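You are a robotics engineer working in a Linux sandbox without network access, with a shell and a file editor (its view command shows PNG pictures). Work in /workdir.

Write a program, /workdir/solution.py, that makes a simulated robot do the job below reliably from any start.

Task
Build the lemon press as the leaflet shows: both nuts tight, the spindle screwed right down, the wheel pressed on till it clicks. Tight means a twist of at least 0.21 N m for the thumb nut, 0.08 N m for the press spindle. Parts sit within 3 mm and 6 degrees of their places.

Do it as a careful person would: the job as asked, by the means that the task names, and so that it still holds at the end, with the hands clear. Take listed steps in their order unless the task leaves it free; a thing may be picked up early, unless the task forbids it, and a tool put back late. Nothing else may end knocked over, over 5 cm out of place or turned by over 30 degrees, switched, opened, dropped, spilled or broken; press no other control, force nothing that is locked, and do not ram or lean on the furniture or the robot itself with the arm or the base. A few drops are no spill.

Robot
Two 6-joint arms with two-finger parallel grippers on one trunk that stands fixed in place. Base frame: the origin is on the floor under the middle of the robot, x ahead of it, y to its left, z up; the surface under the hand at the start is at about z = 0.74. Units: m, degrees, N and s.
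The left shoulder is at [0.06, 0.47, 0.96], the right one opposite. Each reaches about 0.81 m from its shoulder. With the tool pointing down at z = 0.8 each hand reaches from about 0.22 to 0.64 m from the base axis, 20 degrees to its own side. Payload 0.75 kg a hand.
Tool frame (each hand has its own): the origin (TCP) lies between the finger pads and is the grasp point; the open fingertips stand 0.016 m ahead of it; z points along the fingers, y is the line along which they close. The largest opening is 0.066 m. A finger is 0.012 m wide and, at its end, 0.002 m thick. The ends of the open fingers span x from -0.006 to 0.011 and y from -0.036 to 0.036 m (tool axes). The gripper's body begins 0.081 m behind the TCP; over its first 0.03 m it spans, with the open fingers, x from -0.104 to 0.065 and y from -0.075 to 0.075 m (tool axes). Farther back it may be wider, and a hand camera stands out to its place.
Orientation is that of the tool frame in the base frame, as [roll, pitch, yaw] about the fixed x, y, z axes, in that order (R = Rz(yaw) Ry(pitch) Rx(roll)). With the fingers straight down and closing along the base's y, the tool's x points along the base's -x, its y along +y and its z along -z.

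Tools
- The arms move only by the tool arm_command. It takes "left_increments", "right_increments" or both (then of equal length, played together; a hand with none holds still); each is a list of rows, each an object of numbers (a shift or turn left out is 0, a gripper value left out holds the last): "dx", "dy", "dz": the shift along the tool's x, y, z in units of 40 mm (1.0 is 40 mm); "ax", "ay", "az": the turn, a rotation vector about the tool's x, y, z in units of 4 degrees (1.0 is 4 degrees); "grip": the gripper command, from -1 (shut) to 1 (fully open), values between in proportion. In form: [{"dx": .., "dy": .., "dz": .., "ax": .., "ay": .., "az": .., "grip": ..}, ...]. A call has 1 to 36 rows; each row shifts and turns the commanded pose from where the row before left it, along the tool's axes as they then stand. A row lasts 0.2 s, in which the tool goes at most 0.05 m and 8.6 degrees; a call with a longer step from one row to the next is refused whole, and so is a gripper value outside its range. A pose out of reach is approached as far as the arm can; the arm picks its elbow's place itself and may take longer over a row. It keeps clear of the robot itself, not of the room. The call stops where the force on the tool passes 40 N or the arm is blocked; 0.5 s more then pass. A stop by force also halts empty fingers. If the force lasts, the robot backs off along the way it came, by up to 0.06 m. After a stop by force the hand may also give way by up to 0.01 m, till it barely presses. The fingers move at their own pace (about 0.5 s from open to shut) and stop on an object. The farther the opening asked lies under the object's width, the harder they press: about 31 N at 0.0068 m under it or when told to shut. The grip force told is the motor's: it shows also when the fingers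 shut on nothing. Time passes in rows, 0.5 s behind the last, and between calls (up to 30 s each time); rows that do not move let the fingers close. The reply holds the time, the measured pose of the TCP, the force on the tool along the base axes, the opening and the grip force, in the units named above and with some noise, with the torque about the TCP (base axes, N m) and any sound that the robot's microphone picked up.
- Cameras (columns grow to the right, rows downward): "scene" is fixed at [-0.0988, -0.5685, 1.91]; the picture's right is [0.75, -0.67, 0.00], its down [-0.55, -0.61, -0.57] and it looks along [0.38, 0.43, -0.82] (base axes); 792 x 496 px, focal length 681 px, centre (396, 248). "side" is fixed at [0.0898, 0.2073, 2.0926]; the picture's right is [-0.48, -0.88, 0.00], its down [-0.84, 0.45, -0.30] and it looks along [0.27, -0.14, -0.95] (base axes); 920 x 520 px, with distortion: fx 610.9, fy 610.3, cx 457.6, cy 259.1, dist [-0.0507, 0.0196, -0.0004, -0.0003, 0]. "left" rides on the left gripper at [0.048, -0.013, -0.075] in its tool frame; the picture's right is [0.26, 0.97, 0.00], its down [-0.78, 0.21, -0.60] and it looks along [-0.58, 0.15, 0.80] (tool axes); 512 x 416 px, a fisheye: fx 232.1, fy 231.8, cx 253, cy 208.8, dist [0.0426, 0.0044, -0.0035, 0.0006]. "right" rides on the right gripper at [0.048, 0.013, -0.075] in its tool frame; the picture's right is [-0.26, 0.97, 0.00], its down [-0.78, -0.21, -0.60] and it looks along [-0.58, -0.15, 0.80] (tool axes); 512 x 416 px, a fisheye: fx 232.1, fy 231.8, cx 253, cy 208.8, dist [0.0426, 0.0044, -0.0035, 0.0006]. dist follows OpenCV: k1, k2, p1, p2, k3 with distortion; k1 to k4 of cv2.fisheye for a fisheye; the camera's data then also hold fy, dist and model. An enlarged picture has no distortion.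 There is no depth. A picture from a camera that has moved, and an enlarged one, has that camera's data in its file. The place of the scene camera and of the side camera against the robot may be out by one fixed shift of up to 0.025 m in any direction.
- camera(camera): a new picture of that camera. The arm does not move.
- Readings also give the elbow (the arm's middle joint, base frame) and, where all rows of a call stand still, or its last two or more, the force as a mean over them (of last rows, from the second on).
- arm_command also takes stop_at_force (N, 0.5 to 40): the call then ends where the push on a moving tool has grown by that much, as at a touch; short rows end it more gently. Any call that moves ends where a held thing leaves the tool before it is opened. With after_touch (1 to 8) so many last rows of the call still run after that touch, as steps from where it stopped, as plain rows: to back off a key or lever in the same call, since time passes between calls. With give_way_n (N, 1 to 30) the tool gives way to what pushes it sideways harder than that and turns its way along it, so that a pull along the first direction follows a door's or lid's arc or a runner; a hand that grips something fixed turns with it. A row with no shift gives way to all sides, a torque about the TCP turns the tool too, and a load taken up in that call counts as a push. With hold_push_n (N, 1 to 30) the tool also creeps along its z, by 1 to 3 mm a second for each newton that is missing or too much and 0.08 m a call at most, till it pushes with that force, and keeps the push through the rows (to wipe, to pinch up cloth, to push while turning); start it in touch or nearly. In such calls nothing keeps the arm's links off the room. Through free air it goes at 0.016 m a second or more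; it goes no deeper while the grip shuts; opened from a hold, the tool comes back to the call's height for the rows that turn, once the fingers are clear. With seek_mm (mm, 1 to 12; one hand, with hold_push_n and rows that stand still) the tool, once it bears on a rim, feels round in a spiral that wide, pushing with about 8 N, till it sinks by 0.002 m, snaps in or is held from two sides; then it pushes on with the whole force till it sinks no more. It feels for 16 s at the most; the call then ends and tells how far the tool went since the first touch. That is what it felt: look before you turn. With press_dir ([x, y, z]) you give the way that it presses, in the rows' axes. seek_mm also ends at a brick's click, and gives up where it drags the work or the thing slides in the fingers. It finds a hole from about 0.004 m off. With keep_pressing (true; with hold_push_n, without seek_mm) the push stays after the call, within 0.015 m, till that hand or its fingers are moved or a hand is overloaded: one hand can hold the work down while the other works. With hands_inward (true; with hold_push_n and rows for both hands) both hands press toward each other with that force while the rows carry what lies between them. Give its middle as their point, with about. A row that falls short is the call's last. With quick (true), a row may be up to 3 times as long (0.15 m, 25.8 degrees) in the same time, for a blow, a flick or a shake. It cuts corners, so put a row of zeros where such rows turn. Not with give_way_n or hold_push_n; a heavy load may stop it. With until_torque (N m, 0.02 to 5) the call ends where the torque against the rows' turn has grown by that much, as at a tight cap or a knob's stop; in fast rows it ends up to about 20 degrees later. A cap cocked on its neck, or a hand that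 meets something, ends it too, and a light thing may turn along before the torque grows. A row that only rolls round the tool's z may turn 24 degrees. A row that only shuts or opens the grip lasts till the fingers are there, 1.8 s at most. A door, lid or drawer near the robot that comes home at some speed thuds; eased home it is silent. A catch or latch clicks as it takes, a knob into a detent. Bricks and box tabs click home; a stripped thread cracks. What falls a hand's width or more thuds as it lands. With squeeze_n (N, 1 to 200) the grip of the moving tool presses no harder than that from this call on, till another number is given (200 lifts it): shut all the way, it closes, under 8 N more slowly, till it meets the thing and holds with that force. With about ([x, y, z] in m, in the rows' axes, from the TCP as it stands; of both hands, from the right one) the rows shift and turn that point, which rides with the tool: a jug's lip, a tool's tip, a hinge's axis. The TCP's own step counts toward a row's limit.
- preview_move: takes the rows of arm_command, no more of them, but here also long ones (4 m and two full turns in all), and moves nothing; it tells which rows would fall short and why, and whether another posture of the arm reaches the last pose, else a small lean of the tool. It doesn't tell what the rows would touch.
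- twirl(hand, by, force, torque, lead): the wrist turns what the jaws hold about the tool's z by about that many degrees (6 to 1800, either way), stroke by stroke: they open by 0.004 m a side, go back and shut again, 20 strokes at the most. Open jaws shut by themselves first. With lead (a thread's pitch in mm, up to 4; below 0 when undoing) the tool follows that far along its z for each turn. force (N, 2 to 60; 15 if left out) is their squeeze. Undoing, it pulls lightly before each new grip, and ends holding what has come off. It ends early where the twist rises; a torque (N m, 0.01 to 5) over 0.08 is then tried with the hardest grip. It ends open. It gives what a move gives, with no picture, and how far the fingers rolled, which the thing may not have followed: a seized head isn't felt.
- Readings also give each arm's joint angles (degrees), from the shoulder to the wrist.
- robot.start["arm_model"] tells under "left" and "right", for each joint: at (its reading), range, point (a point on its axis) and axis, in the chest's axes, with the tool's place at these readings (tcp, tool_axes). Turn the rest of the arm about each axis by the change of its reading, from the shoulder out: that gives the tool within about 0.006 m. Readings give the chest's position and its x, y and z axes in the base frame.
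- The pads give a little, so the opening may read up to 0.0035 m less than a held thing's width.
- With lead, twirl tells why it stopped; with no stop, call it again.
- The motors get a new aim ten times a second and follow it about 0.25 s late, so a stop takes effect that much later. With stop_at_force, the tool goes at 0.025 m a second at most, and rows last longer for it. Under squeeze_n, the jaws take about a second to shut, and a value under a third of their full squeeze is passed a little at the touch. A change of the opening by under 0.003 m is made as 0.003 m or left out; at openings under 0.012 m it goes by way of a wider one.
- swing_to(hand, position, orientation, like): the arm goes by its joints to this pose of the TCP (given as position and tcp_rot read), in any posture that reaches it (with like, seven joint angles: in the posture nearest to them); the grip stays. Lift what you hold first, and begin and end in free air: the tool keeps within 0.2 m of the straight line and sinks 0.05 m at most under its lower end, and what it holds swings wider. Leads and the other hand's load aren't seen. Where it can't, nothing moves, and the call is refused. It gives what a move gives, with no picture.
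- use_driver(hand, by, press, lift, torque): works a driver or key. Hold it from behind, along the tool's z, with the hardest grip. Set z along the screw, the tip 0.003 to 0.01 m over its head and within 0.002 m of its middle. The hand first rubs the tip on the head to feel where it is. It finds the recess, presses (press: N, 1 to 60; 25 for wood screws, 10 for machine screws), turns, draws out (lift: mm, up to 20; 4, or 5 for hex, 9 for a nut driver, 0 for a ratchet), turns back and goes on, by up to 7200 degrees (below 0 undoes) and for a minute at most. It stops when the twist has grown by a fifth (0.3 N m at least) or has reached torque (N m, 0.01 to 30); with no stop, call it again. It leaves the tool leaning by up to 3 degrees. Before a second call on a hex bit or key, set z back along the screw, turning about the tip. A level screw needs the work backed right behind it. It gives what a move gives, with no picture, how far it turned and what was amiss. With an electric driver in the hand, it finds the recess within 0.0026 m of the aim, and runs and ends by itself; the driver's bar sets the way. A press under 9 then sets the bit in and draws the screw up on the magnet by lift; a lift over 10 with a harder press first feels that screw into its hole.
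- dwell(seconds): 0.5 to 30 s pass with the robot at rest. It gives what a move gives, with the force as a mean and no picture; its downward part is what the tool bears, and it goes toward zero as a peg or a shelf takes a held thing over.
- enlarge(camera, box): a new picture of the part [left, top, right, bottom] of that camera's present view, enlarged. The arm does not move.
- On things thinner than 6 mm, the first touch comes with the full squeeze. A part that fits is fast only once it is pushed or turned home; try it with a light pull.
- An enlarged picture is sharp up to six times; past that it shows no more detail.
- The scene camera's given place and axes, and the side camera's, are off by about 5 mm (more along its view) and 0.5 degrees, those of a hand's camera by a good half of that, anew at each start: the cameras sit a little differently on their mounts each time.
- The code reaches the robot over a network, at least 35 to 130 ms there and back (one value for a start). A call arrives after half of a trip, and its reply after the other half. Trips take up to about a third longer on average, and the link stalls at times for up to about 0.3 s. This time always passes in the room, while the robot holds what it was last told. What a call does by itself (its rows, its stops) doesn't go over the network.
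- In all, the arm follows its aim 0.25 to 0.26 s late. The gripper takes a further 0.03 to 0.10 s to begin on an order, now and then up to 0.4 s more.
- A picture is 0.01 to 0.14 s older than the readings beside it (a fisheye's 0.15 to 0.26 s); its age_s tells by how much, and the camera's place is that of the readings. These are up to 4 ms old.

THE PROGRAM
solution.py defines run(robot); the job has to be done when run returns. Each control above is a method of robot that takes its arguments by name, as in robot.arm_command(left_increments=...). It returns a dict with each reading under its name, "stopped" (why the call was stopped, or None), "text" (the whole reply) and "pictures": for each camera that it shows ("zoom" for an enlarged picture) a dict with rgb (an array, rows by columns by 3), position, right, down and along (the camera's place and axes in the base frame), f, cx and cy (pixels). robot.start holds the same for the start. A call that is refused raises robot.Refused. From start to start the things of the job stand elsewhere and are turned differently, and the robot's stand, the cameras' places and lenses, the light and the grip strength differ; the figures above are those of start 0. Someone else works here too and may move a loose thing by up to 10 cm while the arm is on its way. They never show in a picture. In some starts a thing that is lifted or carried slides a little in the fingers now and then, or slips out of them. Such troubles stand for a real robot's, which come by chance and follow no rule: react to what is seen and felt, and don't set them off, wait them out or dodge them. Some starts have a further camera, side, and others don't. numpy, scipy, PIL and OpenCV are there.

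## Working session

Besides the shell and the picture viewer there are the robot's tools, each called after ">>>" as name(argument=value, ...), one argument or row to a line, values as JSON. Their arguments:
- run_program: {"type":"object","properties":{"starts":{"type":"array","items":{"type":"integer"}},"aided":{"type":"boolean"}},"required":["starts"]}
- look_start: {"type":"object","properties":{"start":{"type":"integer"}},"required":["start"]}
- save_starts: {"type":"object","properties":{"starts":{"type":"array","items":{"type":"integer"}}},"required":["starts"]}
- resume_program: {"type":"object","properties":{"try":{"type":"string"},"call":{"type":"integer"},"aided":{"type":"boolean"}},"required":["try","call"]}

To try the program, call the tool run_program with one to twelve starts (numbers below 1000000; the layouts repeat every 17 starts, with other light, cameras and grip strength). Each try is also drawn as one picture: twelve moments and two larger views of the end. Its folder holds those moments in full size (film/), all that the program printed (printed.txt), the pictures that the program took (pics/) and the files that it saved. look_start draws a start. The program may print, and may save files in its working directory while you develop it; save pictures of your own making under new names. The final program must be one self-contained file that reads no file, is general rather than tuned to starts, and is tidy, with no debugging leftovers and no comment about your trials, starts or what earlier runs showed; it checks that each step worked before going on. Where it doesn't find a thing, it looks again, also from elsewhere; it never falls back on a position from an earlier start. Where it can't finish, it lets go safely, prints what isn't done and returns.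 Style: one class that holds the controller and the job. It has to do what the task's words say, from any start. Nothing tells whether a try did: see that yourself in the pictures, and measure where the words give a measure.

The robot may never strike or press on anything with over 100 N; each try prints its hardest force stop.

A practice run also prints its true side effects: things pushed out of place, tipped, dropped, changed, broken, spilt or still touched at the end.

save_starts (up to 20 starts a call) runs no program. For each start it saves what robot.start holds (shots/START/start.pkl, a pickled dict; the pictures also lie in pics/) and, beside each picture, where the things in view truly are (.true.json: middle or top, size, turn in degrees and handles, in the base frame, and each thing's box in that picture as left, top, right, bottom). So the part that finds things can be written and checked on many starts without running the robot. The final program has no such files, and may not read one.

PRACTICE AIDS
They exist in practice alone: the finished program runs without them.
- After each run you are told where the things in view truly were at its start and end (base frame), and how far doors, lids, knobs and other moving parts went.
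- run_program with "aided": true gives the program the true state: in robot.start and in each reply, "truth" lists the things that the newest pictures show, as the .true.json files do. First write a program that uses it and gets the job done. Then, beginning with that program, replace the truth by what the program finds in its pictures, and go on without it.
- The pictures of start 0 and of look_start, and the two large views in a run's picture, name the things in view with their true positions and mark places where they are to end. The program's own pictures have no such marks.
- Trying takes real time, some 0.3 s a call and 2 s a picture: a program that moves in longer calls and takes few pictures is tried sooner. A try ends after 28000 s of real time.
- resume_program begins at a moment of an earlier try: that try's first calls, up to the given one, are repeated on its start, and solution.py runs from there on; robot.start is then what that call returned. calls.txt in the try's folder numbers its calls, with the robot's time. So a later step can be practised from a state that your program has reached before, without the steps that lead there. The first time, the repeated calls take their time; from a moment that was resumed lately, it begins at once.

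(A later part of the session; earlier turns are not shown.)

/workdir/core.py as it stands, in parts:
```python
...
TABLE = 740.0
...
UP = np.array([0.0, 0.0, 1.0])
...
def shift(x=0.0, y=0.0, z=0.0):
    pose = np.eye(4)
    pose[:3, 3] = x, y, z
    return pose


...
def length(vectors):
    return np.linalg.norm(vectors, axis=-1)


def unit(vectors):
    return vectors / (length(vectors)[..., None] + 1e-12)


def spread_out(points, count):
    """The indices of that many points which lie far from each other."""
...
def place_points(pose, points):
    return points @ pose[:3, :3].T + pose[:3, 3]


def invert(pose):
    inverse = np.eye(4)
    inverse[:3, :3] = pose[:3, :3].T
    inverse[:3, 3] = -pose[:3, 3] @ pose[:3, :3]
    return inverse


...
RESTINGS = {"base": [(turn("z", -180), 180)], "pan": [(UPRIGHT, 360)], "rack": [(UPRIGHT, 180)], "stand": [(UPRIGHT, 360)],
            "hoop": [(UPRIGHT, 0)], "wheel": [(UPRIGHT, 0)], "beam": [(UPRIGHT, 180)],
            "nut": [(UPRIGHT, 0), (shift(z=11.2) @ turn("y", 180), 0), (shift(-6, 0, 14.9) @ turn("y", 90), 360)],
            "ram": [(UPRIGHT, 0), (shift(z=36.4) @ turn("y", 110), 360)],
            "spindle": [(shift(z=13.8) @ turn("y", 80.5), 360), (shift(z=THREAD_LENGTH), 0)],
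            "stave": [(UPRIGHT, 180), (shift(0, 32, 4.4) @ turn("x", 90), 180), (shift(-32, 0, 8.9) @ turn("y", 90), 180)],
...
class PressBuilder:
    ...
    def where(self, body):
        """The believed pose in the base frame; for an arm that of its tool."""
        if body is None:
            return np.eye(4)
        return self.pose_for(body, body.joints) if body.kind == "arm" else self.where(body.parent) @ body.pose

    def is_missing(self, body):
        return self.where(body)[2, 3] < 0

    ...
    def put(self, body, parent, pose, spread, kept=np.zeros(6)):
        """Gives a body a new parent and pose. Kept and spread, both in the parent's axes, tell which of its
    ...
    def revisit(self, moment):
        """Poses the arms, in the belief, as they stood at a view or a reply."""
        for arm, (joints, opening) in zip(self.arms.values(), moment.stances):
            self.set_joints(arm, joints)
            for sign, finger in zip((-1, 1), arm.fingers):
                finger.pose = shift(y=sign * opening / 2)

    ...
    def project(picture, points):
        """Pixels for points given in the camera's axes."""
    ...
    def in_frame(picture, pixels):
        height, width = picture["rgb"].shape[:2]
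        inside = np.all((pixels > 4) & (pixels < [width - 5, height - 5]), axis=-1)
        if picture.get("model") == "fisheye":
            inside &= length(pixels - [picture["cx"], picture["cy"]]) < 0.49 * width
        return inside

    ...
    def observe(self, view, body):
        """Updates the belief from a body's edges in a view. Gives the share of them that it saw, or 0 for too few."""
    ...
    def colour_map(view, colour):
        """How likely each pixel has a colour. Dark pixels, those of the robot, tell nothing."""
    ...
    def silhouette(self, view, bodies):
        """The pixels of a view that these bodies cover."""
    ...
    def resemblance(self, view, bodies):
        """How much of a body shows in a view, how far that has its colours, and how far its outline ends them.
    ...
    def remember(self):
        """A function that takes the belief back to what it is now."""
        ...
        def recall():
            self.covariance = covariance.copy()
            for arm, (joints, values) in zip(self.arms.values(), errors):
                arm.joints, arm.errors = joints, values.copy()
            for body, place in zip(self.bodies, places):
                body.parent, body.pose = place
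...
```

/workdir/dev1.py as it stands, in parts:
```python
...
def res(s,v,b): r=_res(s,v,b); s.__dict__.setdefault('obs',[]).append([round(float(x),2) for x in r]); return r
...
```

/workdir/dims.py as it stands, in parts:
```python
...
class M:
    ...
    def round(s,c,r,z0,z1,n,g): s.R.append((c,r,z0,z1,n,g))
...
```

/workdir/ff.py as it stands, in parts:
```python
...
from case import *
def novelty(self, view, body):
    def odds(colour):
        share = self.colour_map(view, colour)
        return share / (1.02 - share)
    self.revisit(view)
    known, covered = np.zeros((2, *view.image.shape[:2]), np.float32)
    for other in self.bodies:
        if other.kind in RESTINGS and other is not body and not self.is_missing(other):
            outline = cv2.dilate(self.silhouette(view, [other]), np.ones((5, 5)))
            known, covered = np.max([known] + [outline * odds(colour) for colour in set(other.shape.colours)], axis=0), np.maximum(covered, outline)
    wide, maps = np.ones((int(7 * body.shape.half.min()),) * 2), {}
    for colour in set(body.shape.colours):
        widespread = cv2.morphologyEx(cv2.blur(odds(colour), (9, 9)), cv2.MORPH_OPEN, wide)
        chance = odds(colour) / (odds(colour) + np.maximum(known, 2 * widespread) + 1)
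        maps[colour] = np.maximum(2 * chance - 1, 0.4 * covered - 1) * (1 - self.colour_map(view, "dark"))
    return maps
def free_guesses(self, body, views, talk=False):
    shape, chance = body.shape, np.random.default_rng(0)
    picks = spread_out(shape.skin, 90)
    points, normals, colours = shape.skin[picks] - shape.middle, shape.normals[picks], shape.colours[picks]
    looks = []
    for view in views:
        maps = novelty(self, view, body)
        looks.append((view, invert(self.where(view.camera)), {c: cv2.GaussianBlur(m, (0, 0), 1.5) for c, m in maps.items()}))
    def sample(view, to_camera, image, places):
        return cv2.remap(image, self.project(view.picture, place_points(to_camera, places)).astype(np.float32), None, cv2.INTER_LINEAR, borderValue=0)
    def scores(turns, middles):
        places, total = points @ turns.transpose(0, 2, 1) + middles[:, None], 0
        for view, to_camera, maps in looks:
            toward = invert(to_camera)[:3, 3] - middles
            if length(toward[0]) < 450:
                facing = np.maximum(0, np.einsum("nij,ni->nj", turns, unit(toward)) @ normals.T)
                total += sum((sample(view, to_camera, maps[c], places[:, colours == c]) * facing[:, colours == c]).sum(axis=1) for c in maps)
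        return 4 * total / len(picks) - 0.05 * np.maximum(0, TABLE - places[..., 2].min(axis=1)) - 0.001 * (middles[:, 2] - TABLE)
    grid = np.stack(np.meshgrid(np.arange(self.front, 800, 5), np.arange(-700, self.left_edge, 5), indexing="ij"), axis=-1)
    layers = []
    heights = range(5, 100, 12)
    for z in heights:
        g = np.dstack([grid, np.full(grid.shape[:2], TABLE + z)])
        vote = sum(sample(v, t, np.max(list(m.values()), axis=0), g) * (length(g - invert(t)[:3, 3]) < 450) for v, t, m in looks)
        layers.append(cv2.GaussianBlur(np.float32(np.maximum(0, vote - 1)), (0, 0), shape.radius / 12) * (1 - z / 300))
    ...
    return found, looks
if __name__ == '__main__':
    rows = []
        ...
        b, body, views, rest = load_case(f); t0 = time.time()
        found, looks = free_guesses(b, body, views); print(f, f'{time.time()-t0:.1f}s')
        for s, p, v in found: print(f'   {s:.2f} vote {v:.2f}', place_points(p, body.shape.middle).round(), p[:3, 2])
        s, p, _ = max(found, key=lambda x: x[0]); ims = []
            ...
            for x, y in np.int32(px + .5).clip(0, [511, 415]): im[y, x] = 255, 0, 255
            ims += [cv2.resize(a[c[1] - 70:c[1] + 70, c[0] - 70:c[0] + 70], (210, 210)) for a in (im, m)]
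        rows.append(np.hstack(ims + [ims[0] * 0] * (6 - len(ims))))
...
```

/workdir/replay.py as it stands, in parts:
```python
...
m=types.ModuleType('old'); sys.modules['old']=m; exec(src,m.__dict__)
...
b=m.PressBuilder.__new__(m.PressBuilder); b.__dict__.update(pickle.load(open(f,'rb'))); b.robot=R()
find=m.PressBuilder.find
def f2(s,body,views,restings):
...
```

View /workdir/v/a.png

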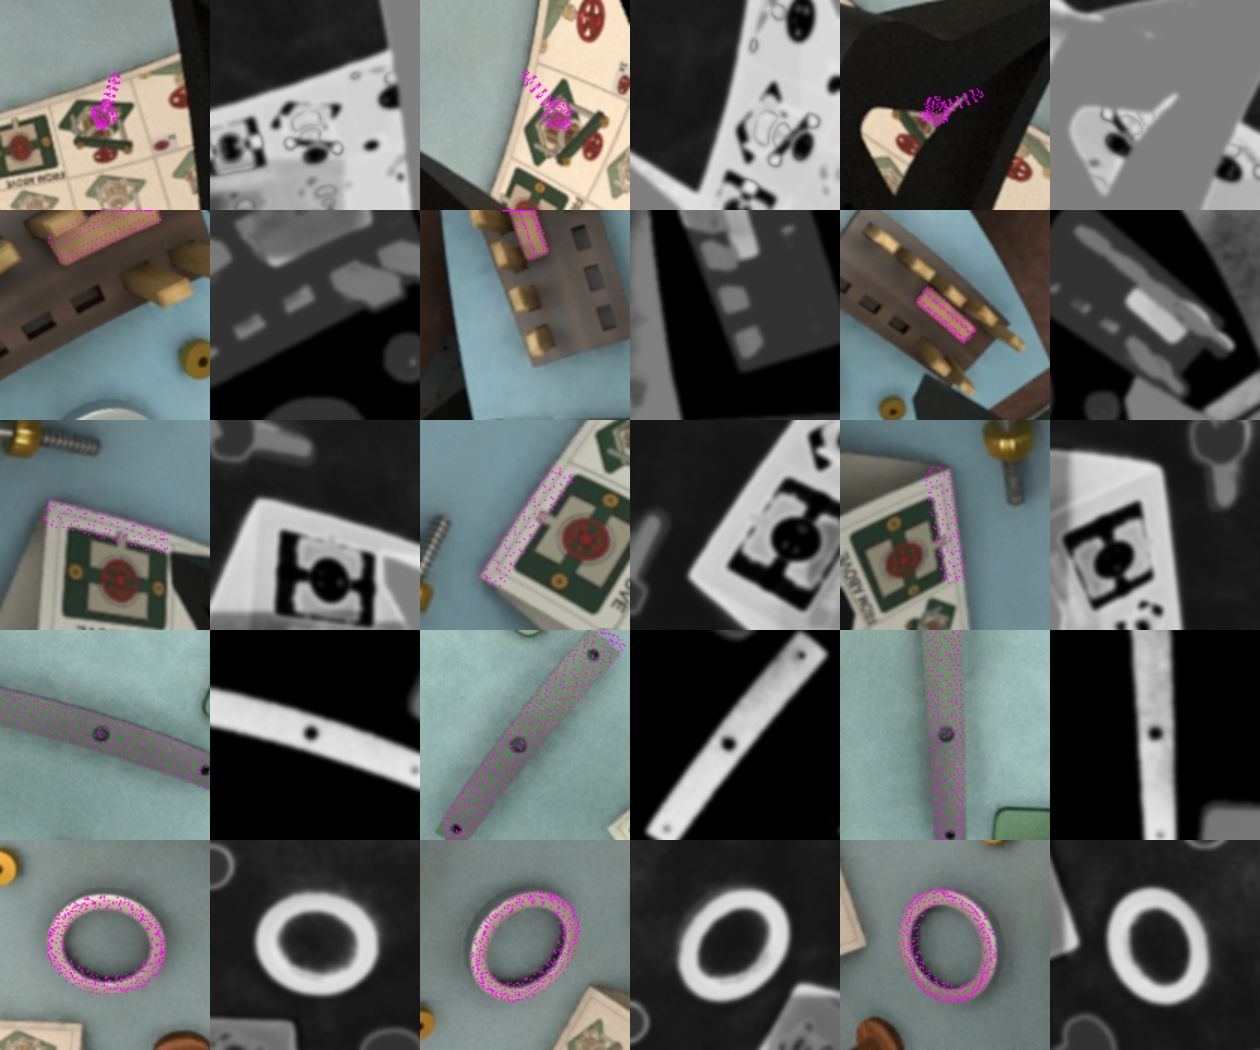

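```bash
cd /workdir && python3 - <<'EOF'
s=open('ff.py').read()
a=s.index('def novelty'); b=s.index("if __name__")
new='''def novelty(self, view, body):
    def odds(colour):
        share = self.colour_map(view, colour)
        return share / (1.02 - share)
    self.revisit(view)
    known, covered, strange = np.zeros((3, *view.image.shape[:2]), np.float32)
    for other in self.bodies:
        if other.kind in RESTINGS and other is not body and not self.is_missing(other):
            outline = cv2.dilate(self.silhouette(view, [other]), np.ones((5, 5)))
            known, covered = np.max([known] + [outline * odds(colour) for colour in set(other.shape.colours)], axis=0), np.maximum(covered, outline)
    pixels = self.project(view.picture, place_points(invert(self.where(view.camera)), self.clutter))
    strange[tuple(np.int32(pixels[self.in_frame(view.picture, pixels)]).T[::-1])] = 1
    strange, maps = cv2.morphologyEx(strange, cv2.MORPH_CLOSE, np.ones((25, 25))), {}
    for colour in set(body.shape.colours):
        chance = odds(colour) / (odds(colour) + np.maximum(known, STRANGE * strange * odds(colour)) + 1)
        maps[colour] = np.maximum(2 * chance - 1, 0.4 * covered - 1) * (1 - self.colour_map(view, "dark"))
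    return maps
STRANGE=0.7
def free_guesses(self, body, views, restings):
    shape, chance = body.shape, np.random.default_rng(0)
    picks = spread_out(shape.skin, 90)
    points, normals, colours = shape.skin[picks] - shape.middle, shape.normals[picks], shape.colours[picks]
    looks = []
    for view in views:
        maps = novelty(self, view, body)
        looks.append((view, invert(self.where(view.camera)), {c: cv2.GaussianBlur(m, (0, 0), 1.2) for c, m in maps.items()}))
    def sample(view, to_camera, image, places):
        return cv2.remap(image, self.project(view.picture, place_points(to_camera, places)).astype(np.float32), None, cv2.INTER_LINEAR, borderValue=0)
    def turns_of(trials, resting):
        return (Rotation.from_rotvec(trials[:, 3:] * [1, 1, 0]) * Rotation.from_rotvec(trials[:, 3:] * UP)).as_matrix() @ resting[:3, :3]
    def scores(trials, resting):
        turns, middles = turns_of(trials, resting), trials[:, :3]
        places, total = points @ turns.transpose(0, 2, 1) + middles[:, None], 0
        for view, to_camera, maps in looks:
            toward = invert(to_camera)[:3, 3] - middles
            if length(toward[0]) < 450:
                facing = np.maximum(0, np.einsum("nij,ni->nj", turns, unit(toward)) @ normals.T)
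                total += sum((sample(view, to_camera, maps[c], places[:, colours == c]) * facing[:, colours == c]).sum(axis=1) for c in maps)
        height = places[..., 2].min(axis=1) - TABLE
        return 4 * total / len(picks) + np.minimum(0.05 * height, -0.002 * height) - 0.4 * length(trials[:, 3:5]) ** 2
    grid = np.stack(np.meshgrid(np.arange(self.front, 800, 5), np.arange(-700, self.left_edge, 5), indexing="ij"), axis=-1)
    layers = []
    heights = range(5, 100, 12)
    for z in heights:
        g = np.dstack([grid, np.full(grid.shape[:2], TABLE + z)])
        vote = sum(sample(v, t, np.max(list(m.values()), axis=0), g) * (length(g - invert(t)[:3, 3]) < 450) for v, t, m in looks)
        layers.append(cv2.GaussianBlur(np.float32(np.maximum(0, vote) ** 2), (0, 0), shape.radius / 20) * (1 - z / 200))
    best, level = np.max(layers, axis=0), np.argmax(layers, axis=0)
    found = []
    for _ in range(4):
        i, j = np.unravel_index(best.argmax(), best.shape)
        seed = np.r_[grid[i, j], TABLE + heights[level[i, j]]]; vote = best[i, j]
        best[length(grid - grid[i, j]) < shape.radius + 10] = 0
        for resting, _ in restings:
            trials = np.r_[seed, 0, 0, 0] + chance.normal(0, [0.4 * shape.radius] * 2 + [8, 0.25, 0.25, 9], (1200, 6))
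            for step in np.geomspace(0.25, 0.02, 12):
                trials = trials[np.argsort(-scores(trials, resting))[:20]]
                trials = np.vstack([trials, trials.repeat(10, axis=0) + chance.normal(0, step, (200, 6)) * ([0.7 * shape.radius] * 3 + [1] * 3)])
            pose = shift(*trials[0, :3]); pose[:3, :3] = turns_of(trials, resting)[0]
            found.append((scores(trials[:1], resting)[0], pose @ shift(*-shape.middle), vote))
    return sorted(found,key=lambda x:-x[0]), looks
'''
s=s[:a]+new+s[b:].replace('free_guesses(b, body, views)','free_guesses(b, body, views, rest)').replace('for s, p, v in found:','for s, p, v in found[:3]:').replace('(210, 210)','(170, 170)')
open('ff.py','w').write(s)
EOF
sleep 330; pgrep -f replay.py | wc -l; ls cases | grep ^023 | sed 's/023_start//; s/.pkl//' | paste -sd' '
```

```text
7
```

```bash
cd /workdir && ps aux | grep replay | head -5 | cut -c1-200; tail -5 v/replays.txt; grep -n "023" v/jobs.txt | head -3; pkill xargs; pkill -f replay.py; grep 023 v/jobs.txt > v/jobs2.txt; grep "022_start7[568]" v/jobs.txt >> v/jobs2.txt; sed -i 's/^find=m.PressBuilder.find/def sa(s,body,*a):\n    if body.kind not in ("nut","spindle","pan"): raise Stop\n    return _sa(s,body,*a)\n_sa=m.PressBuilder.set_aside; m.PressBuilder.set_aside=sa\nfind=m.PressBuilder.find/' replay.py; export OMP_NUM_THREADS=1; (cat v/jobs2.txt | xargs -P2 -L1 sh -c 'timeout 300 python3 replay.py $0 $1 $2 2>&1 | sed "s/^/$0 /"' > v/replays2.txt 2>&1 &) ; sleep 500; grep -v " end " v/replays2.txt | sed 's/_start/:/; s/  */ /g; s/\.//g' | paste -sd' '
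```

```text
agent     5621  0.0  0.0   3528  2404 ?        S    11:21   0:00 xargs -P2 -L1 sh -c timeout 400 python3 replay.py $0 $1 $2 2>&1 | sed "s/^/$0 /"
agent     5775  0.0  0.1   5260  4140 ?        S    11:30   0:00 sh -c timeout 400 python3 replay.py $0 $1 $2 2>&1 | sed "s/^/$0 /" 022_start74 521 574
agent     5776  0.0  0.0   7696  3228 ?        S    11:30   0:00 timeout 400 python3 replay.py 022_start74 521 574
agent     5821  0.0  0.1   5260  4176 ?        S    11:36   0:00 sh -c timeout 400 python3 replay.py $0 $1 $2 2>&1 | sed "s/^/$0 /" 022_start78 156 460
022_start76 262 stave False [    0.     0. -5000.]
022_start76 288 stave False [    0.     0. -5000.]
022_start76 end 288 Trouble('the stave cannot be found')
022_start78 56 nut True [315. -56. 740.]
022_start78 end 58 Stop()
30:023_start79 32 68
31:023_start79 533 552
32:023_start79 605 625
023:79 551 hoop True [556 300 740] 023:79 67 nut True [323 78 740] 023:79 624 ram True [567 470 740] 023:80 404 hoop True [526 300 740] 023:79 700 tube False [ 0 0 -5000] 023:79 731 tube True [640 360 749] 023:80 444 ram True [445 456 740] 023:81 65 nut True [309 103 740] 023:82 416 hoop True [455 302 740] 023:80 877 spindle False [ 0 0 -5000] 023:80 907 spindle False [ 0 0 -5000] 023:80 933 spindle False [ 0 0 -5000] 023:82 457 ram True [492 408 776] 023:83 384 hoop True [494 199 740] 023:84 452 ram True [521 491 740] 023:84 540 beam True [ 508 -140 740] 023:83 430 ram False [ 0 0 -5000] 023:83 460 ram False [ 0 0 -5000] 023:83 486 ram False [ 0 0 -5000] 023:84 685 nut True [ 426 -201 740] 023:85 401 hoop True [490 153 740] 023:84 809 spindle False [ 0 0 -5000] 023:84 840 spindle False [ 0 0 -5000] 023:84 866 spindle False [ 0 0 -5000] 023:85 514 tube False [ 0 0 -5000] 023:85 545 tube False [ 0 0 -5000] 023:85 571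 tube False [ 0 0 -5000] 023:86 430 hoop False [ 0 0 -5000] 023:86 460 hoop False [ 0 0 -5000] 023:86 486 hoop False [ 0 0 -5000] 023:87 114 pan True [ 342 -140 740] 023:88 376 hoop True [480 217 740] 023:87 452 hoop True [414 234 740] 023:87 460 hoop True [413 233 740] 023:87 468 hoop True [414 233 740] 023:87 476 hoop True [414 233 740] 023:88 418 ram True [468 416 740] 023:88 436 ram True [473 418 740] 023:88 623 beam True [ 561 -393 740] 023:88 707 nut True [274 217 740] 023:88 1082 wheel True [ 383 -378 740] 023:88 519 tube False [ 0 0 -5000] 023:88 550 tube True [ 525 -312 749] 022:75 54 nut True [328 36 740] 022:76 74 nut True [ 303 -184 740] 022:76 232 stave False [ 0 0 -5000] 022:76 262 stave False [ 0 0 -5000] 022:76 288 stave False [ 0 0 -5000] 022:75 404 stave False [ 0 0 -5000] 022:75 434 stave False [ 0 0 -5000] 022:75 460 stave False [ 0 0 -5000] 022:78 56 nut True [315 -56 740] 022:78 429 stave False [ 0 0 -5000] 022:78 459 stave True [241 402 744]
```

```bash
cd /workdir && export OMP_NUM_THREADS=1; python3 ff.py $(for c in 79_tube_700 80_spindle_877 83_ram_430 84_spindle_809 85_tube_514 86_hoop_430 87_hoop_452 88_tube_519; do echo cases/023_start$c.pkl; done)
```

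```text
cases/023_start79_tube_700.pkl 1.8s
   2.53 vote 2.54 [ 527. -164.  761.] [-0.94  0.22 -0.26]
   2.07 vote 2.54 [ 523. -164.  764.] [ 0.9  -0.21  0.38]
   1.75 vote 2.02 [630.  -2. 754.] [-0.2   0.97  0.13]
cases/023_start80_spindle_877.pkl 1.6s
   0.54 vote 2.56 [299. -56. 765.] [-0.14 -0.99 -0.08]
   0.47 vote 0.89 [207. -62. 755.] [-0.17  0.96  0.21]
   0.37 vote 0.69 [593. -40. 780.] [0.28 0.03 0.96]
cases/023_start83_ram_430.pkl 1.5s
   1.68 vote 3.91 [427. 119. 779.] [0.11 0.18 0.98]
   1.64 vote 1.24 [426. 120. 780.] [0.1  0.23 0.97]
   1.61 vote 1.12 [424. 114. 788.] [0.04 0.12 0.99]
cases/023_start84_spindle_809.pkl 1.5s
   1.76 vote 4.80 [ 808. -394.  752.] [ 0.13 -0.98  0.15]
   1.76 vote 3.70 [ 807. -395.  752.] [ 0.12 -0.98  0.16]
   1.69 vote 3.21 [ 794. -390.  767.] [ 0.08 -0.99  0.13]
cases/023_start85_tube_514.pkl 1.4s
   2.83 vote 3.86 [ 851. -312.  787.] [ 0.15 -0.22  0.96]
   2.75 vote 3.09 [ 815. -307.  804.] [ 0.13 -0.23  0.96]
   2.63 vote 3.86 [ 840. -303.  785.] [-0.51  0.55 -0.67]
cases/023_start86_hoop_430.pkl 1.0s
   1.06 vote 1.46 [414. 109. 762.] [0.19 0.25 0.95]
   0.93 vote 2.18 [411. 106. 763.] [0.04 0.32 0.95]
   0.30 vote 0.72 [639.   1. 758.] [-0.16  0.12  0.98]
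cases/023_start87_hoop_452.pkl 1.0s
   1.95 vote 2.56 [413. 233. 762.] [0.3  0.07 0.95]
   1.94 vote 1.50 [413. 234. 764.] [0.35 0.05 0.94]
   1.94 vote 2.73 [413. 233. 761.] [0.27 0.01 0.96]
cases/023_start88_tube_519.pkl 1.6s
   2.75 vote 2.94 [ 568. -293.  749.] [ 0.88  0.48 -0.01]
   1.82 vote 2.94 [ 566. -293.  751.] [0.87 0.48 0.04]
   1.57 vote 3.33 [ 787. -234.  750.] [-0.02  1.    0.02]
```

View /workdir/v/a.png

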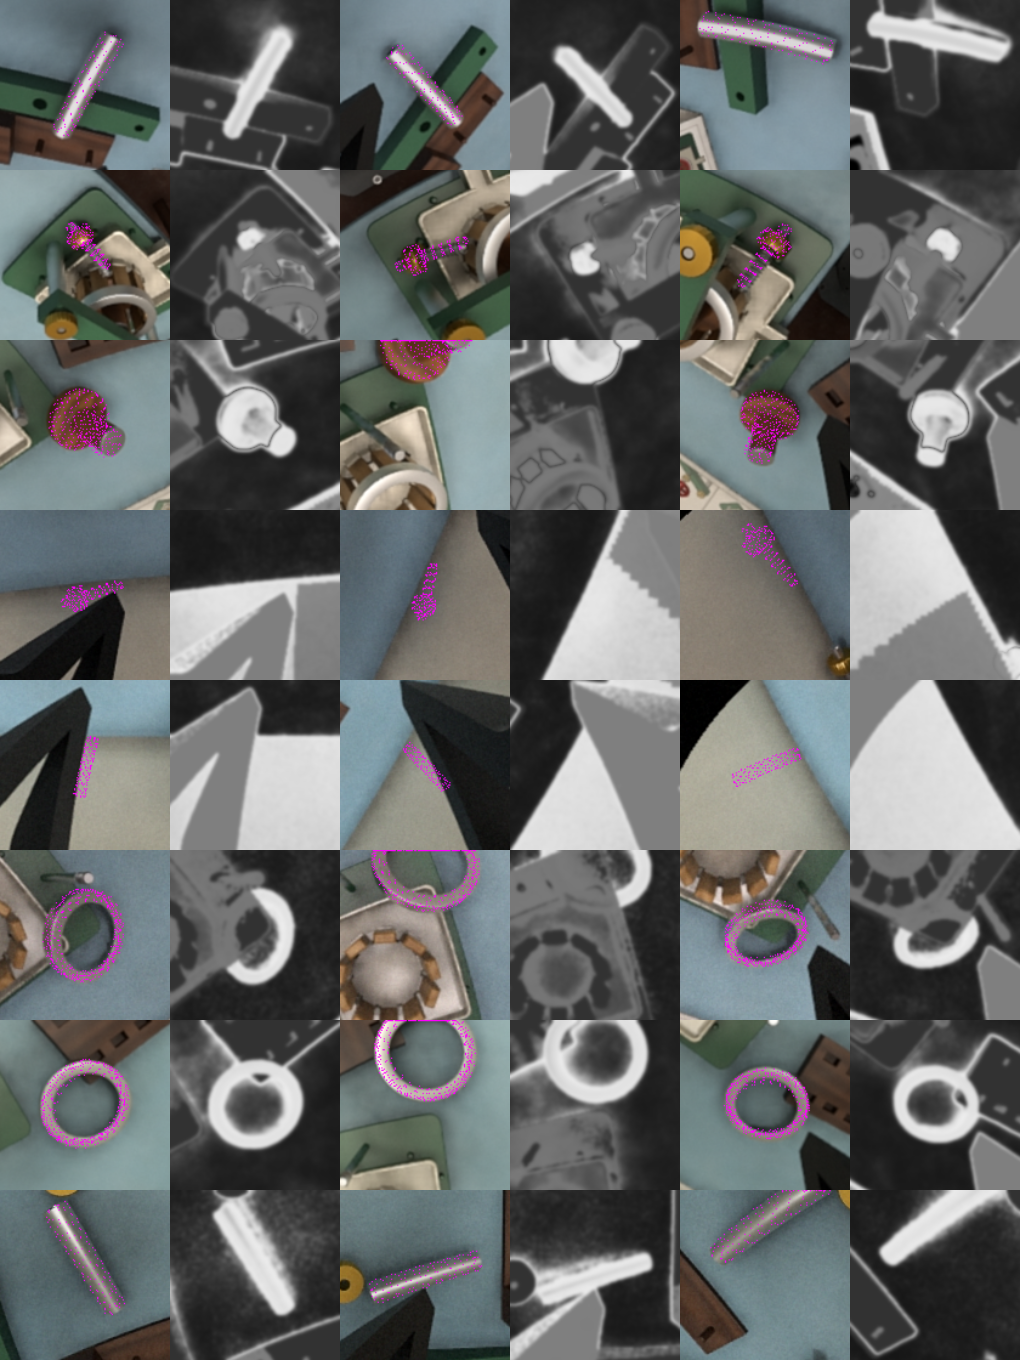

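```bash
cd /workdir && python3 - <<'EOF'
s=open('ff.py').read()
s=s.replace("""        chance = odds(colour) / (odds(colour) + np.maximum(known, STRANGE * strange * odds(colour)) + 1)""",
"""        widespread = cv2.morphologyEx(cv2.blur(odds(colour), (9, 9)), cv2.MORPH_OPEN, np.ones((int(7 * body.shape.half.min()),) * 2))
        chance = odds(colour) / (odds(colour) + np.max([known, STRANGE * strange * odds(colour), 2 * widespread], axis=0) + 1)""")
s=s.replace("trials = np.vstack([trials, trials.repeat","trials = np.vstack([trials, trials.repeat")
s=s.replace("""        for s, p, v in found[:3]: print(f'   {s:.2f} vote {v:.2f}', place_points(p, body.shape.middle).round(), p[:3, 2])
        s, p, _ = max(found, key=lambda x: x[0]); ims = []
""","""        recall = b.remember(); res = []; done = []
        for s, p, v in found:
            m = place_points(p, body.shape.middle)
            if any(length(m - q) < 6 and abs(z @ p[:3, 2]) > .97 for q, z in done) or len(done) > 3: continue
            done.append((m, p[:3, 2])); b.put(body, None, p, [4, 4, 6, 6, 6, 6]); sh = []
            for rnd in range(2):
                if rnd: q = body.pose; recall(); b.put(body, None, q, [2, 2, 3, 3, 3, 3])
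                sh = []
                for w in views:
                    b.revisit(w)
                    if length(b.where(w.camera)[:3, 3] - m) < 450: sh.append((b.observe(w, body), *b.resemblance(w, [body])))
            sh = np.array(sh).reshape(-1, 4); res.append((np.sum(np.clip(sh[:, 0] - .5, -.15, 1) * sh[:, 1]), body.pose))
            print(f'   {s:.2f} E {res[-1][0]:.2f}', m.round(), p[:3, 2], '->', place_points(body.pose, body.shape.middle).round(), body.pose[:3, 2], 'share', sh[:, 0], 'match', sh[:, 2]); recall()
        p = max(res, key=lambda x: x[0])[1]; ims = []
""")
open('ff.py','w').write(s)
EOF
export OMP_NUM_THREADS=1; python3 ff.py $(for c in 79_tube_700 80_spindle_877 83_ram_430 84_spindle_809 85_tube_514 86_hoop_430 87_hoop_452 88_tube_519 82_ram_457; do echo cases/023_start$c.pkl; done) $(for c in 69_spindle_1008 70_stave_228 75_stave_404 76_stave_232 78_stave_429 70_nut_73; do echo cases/022_start$c.pkl; done) | sed 's/  */ /g; s/0\././g'
```

```text
cases/023_start79_tube_70.pkl 2.0s
 2.37 E .93 [ 526. -164. 761.] [-.93 .23 -.28] -> [ 527. -164. 759.] [-.9 .22 -.38] share [.87 .62 .94] match [.89 .89 .82]
 1.60 E .44 [631. -11. 753.] [-.17 .98 .12] -> [643. -8. 747.] [-.26 .95 .15] share [.72 .75 .48] match [.88 .9 .89]
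 1.60 E .86 [631. 15. 753.] [-.15 .98 .11] -> [654. -2. 739.] [-.16 .98 .1 ] share [.88 .89 .59] match [.87 .9 .89]
 1.54 E .21 [626. 68. 756.] [-.24 .95 .18] -> [644. 73. 778.] [-.37 .9 .25] share [.61 .66 .42] match [.6 .58 .59]
cases/023_start80_spindle_877.pkl 1.8s
 .53 E .24 [30. -56. 766.] [-.17 -.98 -.05] -> [297. -59. 767.] [-.16 -.95 -.27] share [.6 .57 .59] match [.8 .84 .87]
 .34 E .00 [593. -4. 78.] [.28 . .96] -> [593. -4. 78.] [.28 . .96] share [.] match [.27]
 .31 E .00 [599. -3. 752.] [ .39 -.89 .23] -> [598. -31. 747.] [ .28 -.96 .1 ] share [.5] match [.83]
 .29 E -.01 [226. -24. 754.] [-.45 -.89 .05] -> [226. -19. 754.] [-.33 -.93 .17] share [.62 . .58] match [.44 .63 .27]
cases/023_start83_ram_43.pkl 1.4s
 1.68 E .94 [427. 119. 779.] [.11 .18 .98] -> [424. 12. 781.] [.14 .26 .95] share [.86 .88 .89] match [.81 .86 .82]
 1.61 E .96 [424. 114. 788.] [.04 .12 .99] -> [424. 12. 781.] [.14 .26 .95] share [.86 .86 .92] match [.83 .87 .8 ]
 1.51 E .01 [429. 117. 764.] [ .85 .39 -.35] -> [442. 123. 752.] [ .9 .4 -.17] share [.57 .42 .47] match [.68 .87 .75]
 1.17 E .21 [421. 123. 768.] [ .56 .64 -.52] -> [431. 115. 731.] [ .53 .16 -.83] share [.6 .78 .48] match [.82 .84 .79]
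cases/023_start84_spindle_809.pkl 1.5s
 1.43 E .18 [ 79. -255. 752.] [-.14 -.98 .14] -> [ 786. -257. 754.] [-.13 -.98 .18] share [.59 .63 .47] match [.86 .81 .83]
 .84 E -.37 [ 806. -384. 751.] [ .09 -.98 .18] -> [ 801. -385. 758.] [ .12 -.98 .15] share [. . .42] match [.73 .72 .73]
 .79 E -.21 [ 806. -411. 752.] [ .07 -.98 .19] -> [ 805. -41. 75.] [ .17 -.97 .19] share [. .47 .47] match [.69 .68 .69]
 .52 E -.29 [ 805. -437. 773.] [ .1 -.41 .91] -> [ 801. -434. 762.] [-.02 -.5 .87] share [. .42 . ] match [.61 .66 .54]
cases/023_start85_tube_514.pkl 1.4s
 2.46 E .81 [ 59. -27. 749.] [.39 .92 .02] -> [ 588. -271. 742.] [ .43 .9 -.01] share [.8 .86 .65] match [.84 .77 .78]
 1.40 E .05 [ 62. -111. 755.] [-.09 .98 .15] -> [ 609. -115. 766.] [-.32 .91 .26] share [.75 .48 . ] match [.78 .84 .79]
 1.32 E .75 [ 576. -271. 769.] [.04 .88 .47] -> [ 59. -27. 741.] [.42 .91 . ] share [.81 .76 .68] match [.84 .79 .77]
 1.30 E -.26 [ 568. -275. 776.] [-.18 .72 .67] -> [ 56. -273. 779.] [-.34 .74 .58] share [.45 .43 . ] match [.67 .7 .55]
cases/023_start86_hoop_43.pkl .9s
 .93 E .68 [414. 109. 764.] [.2 .3 .93] -> [415. 108. 761.] [.18 .26 .95] share [.79 .86 .7 ] match [.88 .9 .89]
 .37 E -.19 [634. -34. 768.] [-.42 .09 .9 ] -> [636. -34. 769.] [-.31 .03 .95] share [. . .41] match [.8 .79 .77]
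 .27 E .00 [643. 76. 752.] [-.01 .08 1. ] -> [643. 76. 752.] [-.01 .08 1. ] share [.] match [.27]
cases/023_start87_hoop_452.pkl 1.0s
 1.64 E 1.16 [413. 234. 763.] [.32 .05 .95] -> [413. 234. 755.] [ .15 -.11 .98] share [.9 .98 .91] match [.9 .9 .89]
cases/023_start88_tube_519.pkl 1.4s
 2.40 E .23 [ 567. -293. 749.] [ .88 .47 -.02] -> [ 565. -289. 744.] [.86 .51 .08] share [.67 .63 .42] match [.8 .75 .69]
 1.16 E -.18 [ 631. -129. 752.] [-.99 .13 -.07] -> [ 634. -125. 749.] [-.92 .19 -.34] share [.51 .47 . ] match [.88 .89 .87]
 1.03 E -.29 [ 559. -291. 765.] [-.85 -.35 .39] -> [ 557. -288. 762.] [-.83 -.33 .45] share [.44 .41 . ] match [.85 .75 .59]
 .77 E -.09 [ 575. -107. 782.] [-.41 .39 .82] -> [ 575. -108. 786.] [-.39 .52 .76] share [.42 . .53] match [.76 .73 .78]
cases/023_start82_ram_457.pkl 1.4s
 1.11 E .37 [459. 415. 763.] [-.92 .18 -.34] -> [461. 415. 762.] [-.92 .18 -.36] share [.75 . .66] match [.8 .92 .85]
 .54 E -.16 [476. 423. 779.] [.12 .17 .98] -> [467. 421. 779.] [-.04 .16 .99] share [. . .48] match [.58 .27 .53]
 -.00 E .00 [74. 542. 763.] [-.67 -.65 -.36] -> [74. 542. 763.] [-.67 -.65 -.36] share [.] match [.27]
 -.06 E .00 [749. 54. 788.] [ .15 -.05 .99] -> [749. 54. 788.] [ .15 -.05 .99] share [.] match [.27]
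cases/022_start69_spindle_1008.pkl 1.5s
 .86 E .72 [349. 191. 776.] [-.08 .12 .99] -> [35. 193. 77.] [-.15 .07 .99] share [.9 .66 .66] match [.89 .86 .89]
 .47 E -.18 [609. 23. 756.] [ .44 -.83 .34] -> [61. 216. 765.] [ .51 -.76 .39] share [. . .] match [.92 .25 .44]
 .44 E .79 [341. 208. 777.] [ .3 -.7 .65] -> [347. 195. 77.] [-.01 -.03 1. ] share [.76 .72 .81] match [.91 .88 .91]
 .21 E -.08 [598. 262. 771.] [.04 .5 .86] -> [601. 256. 759.] [-.01 .58 .81] share [. . .47] match [.63 .24 .52]
cases/022_start70_stave_228.pkl 1.8s
 .67 E .66 [316. 351. 757.] [-.29 .95 .1 ] -> [316. 349. 762.] [-.24 .97 .09] share [.74 .76 .85] match [.93 .91 .92]
 .51 E .10 [318. 342. 772.] [-.17 .45 .87] -> [316. 35. 756.] [-.21 .77 .6 ] share [. . .8] match [.93 .91 .92]
 .50 E -.26 [315. 356. 751.] [-.18 .98 .08] -> [318. 356. 751.] [-.22 .97 .07] share [. . .] match [.93 .27 .93]
 .34 E .08 [279. 512. 75.] [ 1. .05 -.03] -> [286. 52. 765.] [.98 .13 .13] share [. . .61] match [.27 .27 .36]
cases/022_start75_stave_404.pkl 1.7s
 .39 E -.05 [399. 31. 788.] [.05 .09 .99] -> [396. 308. 797.] [-.03 -.03 1. ] share [.6 . . ] match [.91 .27 .87]
 .27 E .03 [333. 458. 75.] [ 1. -.01 -.01] -> [33. 46. 737.] [ 1. .01 -.01] share [. . .53] match [.27 .27 .54]
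 .25 E -.04 [335. 453. 754.] [ 1. .02 -.08] -> [333. 453. 747.] [ .99 .08 -.1 ] share [. . .46] match [.27 .27 .52]
 .18 E -.15 [34. 434. 775.] [ .99 -.12 .02] -> [34. 434. 775.] [ .99 -.12 .02] share [. . .] match [.27 .27 .61]
cases/022_start76_stave_232.pkl 2.0s
 2.90 E .54 [428. 381. 747.] [-.98 -.17 -.08] -> [427. 381. 748.] [-.95 -.17 -.28] share [.81 .64 .59] match [.87 .91 .9 ]
 2.46 E .56 [425. 382. 754.] [.92 .17 .35] -> [426. 381. 747.] [.94 .17 .29] share [.77 .67 .62] match [.87 .91 .9 ]
 .14 E .00 [249. 607. 772.] [-.01 .02 1. ] -> [249. 607. 772.] [-.01 .02 1. ] share [. . .] match [.27 .27 .27]
 .13 E .00 [249. 61. 75.] [1. .01 .03] -> [249. 608. 747.] [ 1. -.02 -. ] share [.5 . . ] match [.54 .27 .27]
cases/022_start78_stave_429.pkl 1.8s
 .42 E -.15 [ 24. -11. 832.] [ .05 -.14 .99] -> [ 24. -11. 832.] [ .05 -.14 .99] share [. . .] match [.27 .71 .27]
 .37 E .32 [271. 39. 746.] [-.88 .47 .02] -> [272. 387. 746.] [-.93 .37 .06] share [. . .82] match [.27 .27 .78]
 .33 E -.18 [232. -89. 821.] [-.63 .74 -.21] -> [232. -89. 821.] [-.63 .74 -.21] share [. . .] match [.65 .72 .27]
 .19 E -.02 [285. 369. 773.] [-.25 -.2 .95] -> [275. 373. 77.] [-.61 -.14 .78] share [. . .48] match [.27 .27 .89]
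cases/022_start70_nut_73.pkl 1.9s
 2.45 E .74 [297. -32. 747.] [ .15 -.07 .99] -> [296. -32. 745.] [ .1 -.1 .99] share [.89 .7 .94] match [.9 .91 .85]
 2.10 E .58 [298. -33. 753.] [ .76 -.26 .59] -> [293. -28. 733.] [ .57 -.12 .81] share [.86 . .81] match [.9 .9 .84]
 1.15 E -.36 [296. -97. 748.] [ .25 -.02 .97] -> [297. -91. 756.] [ .27 -.02 .96] share [.44 . . ] match [.82 .8 .79]
 .96 E -.24 [ 298. -189. 749.] [.21 .27 .94] -> [ 299. -188. 75.] [.21 .26 .94] share [. . .41] match [.27 .79 .8 ]
```

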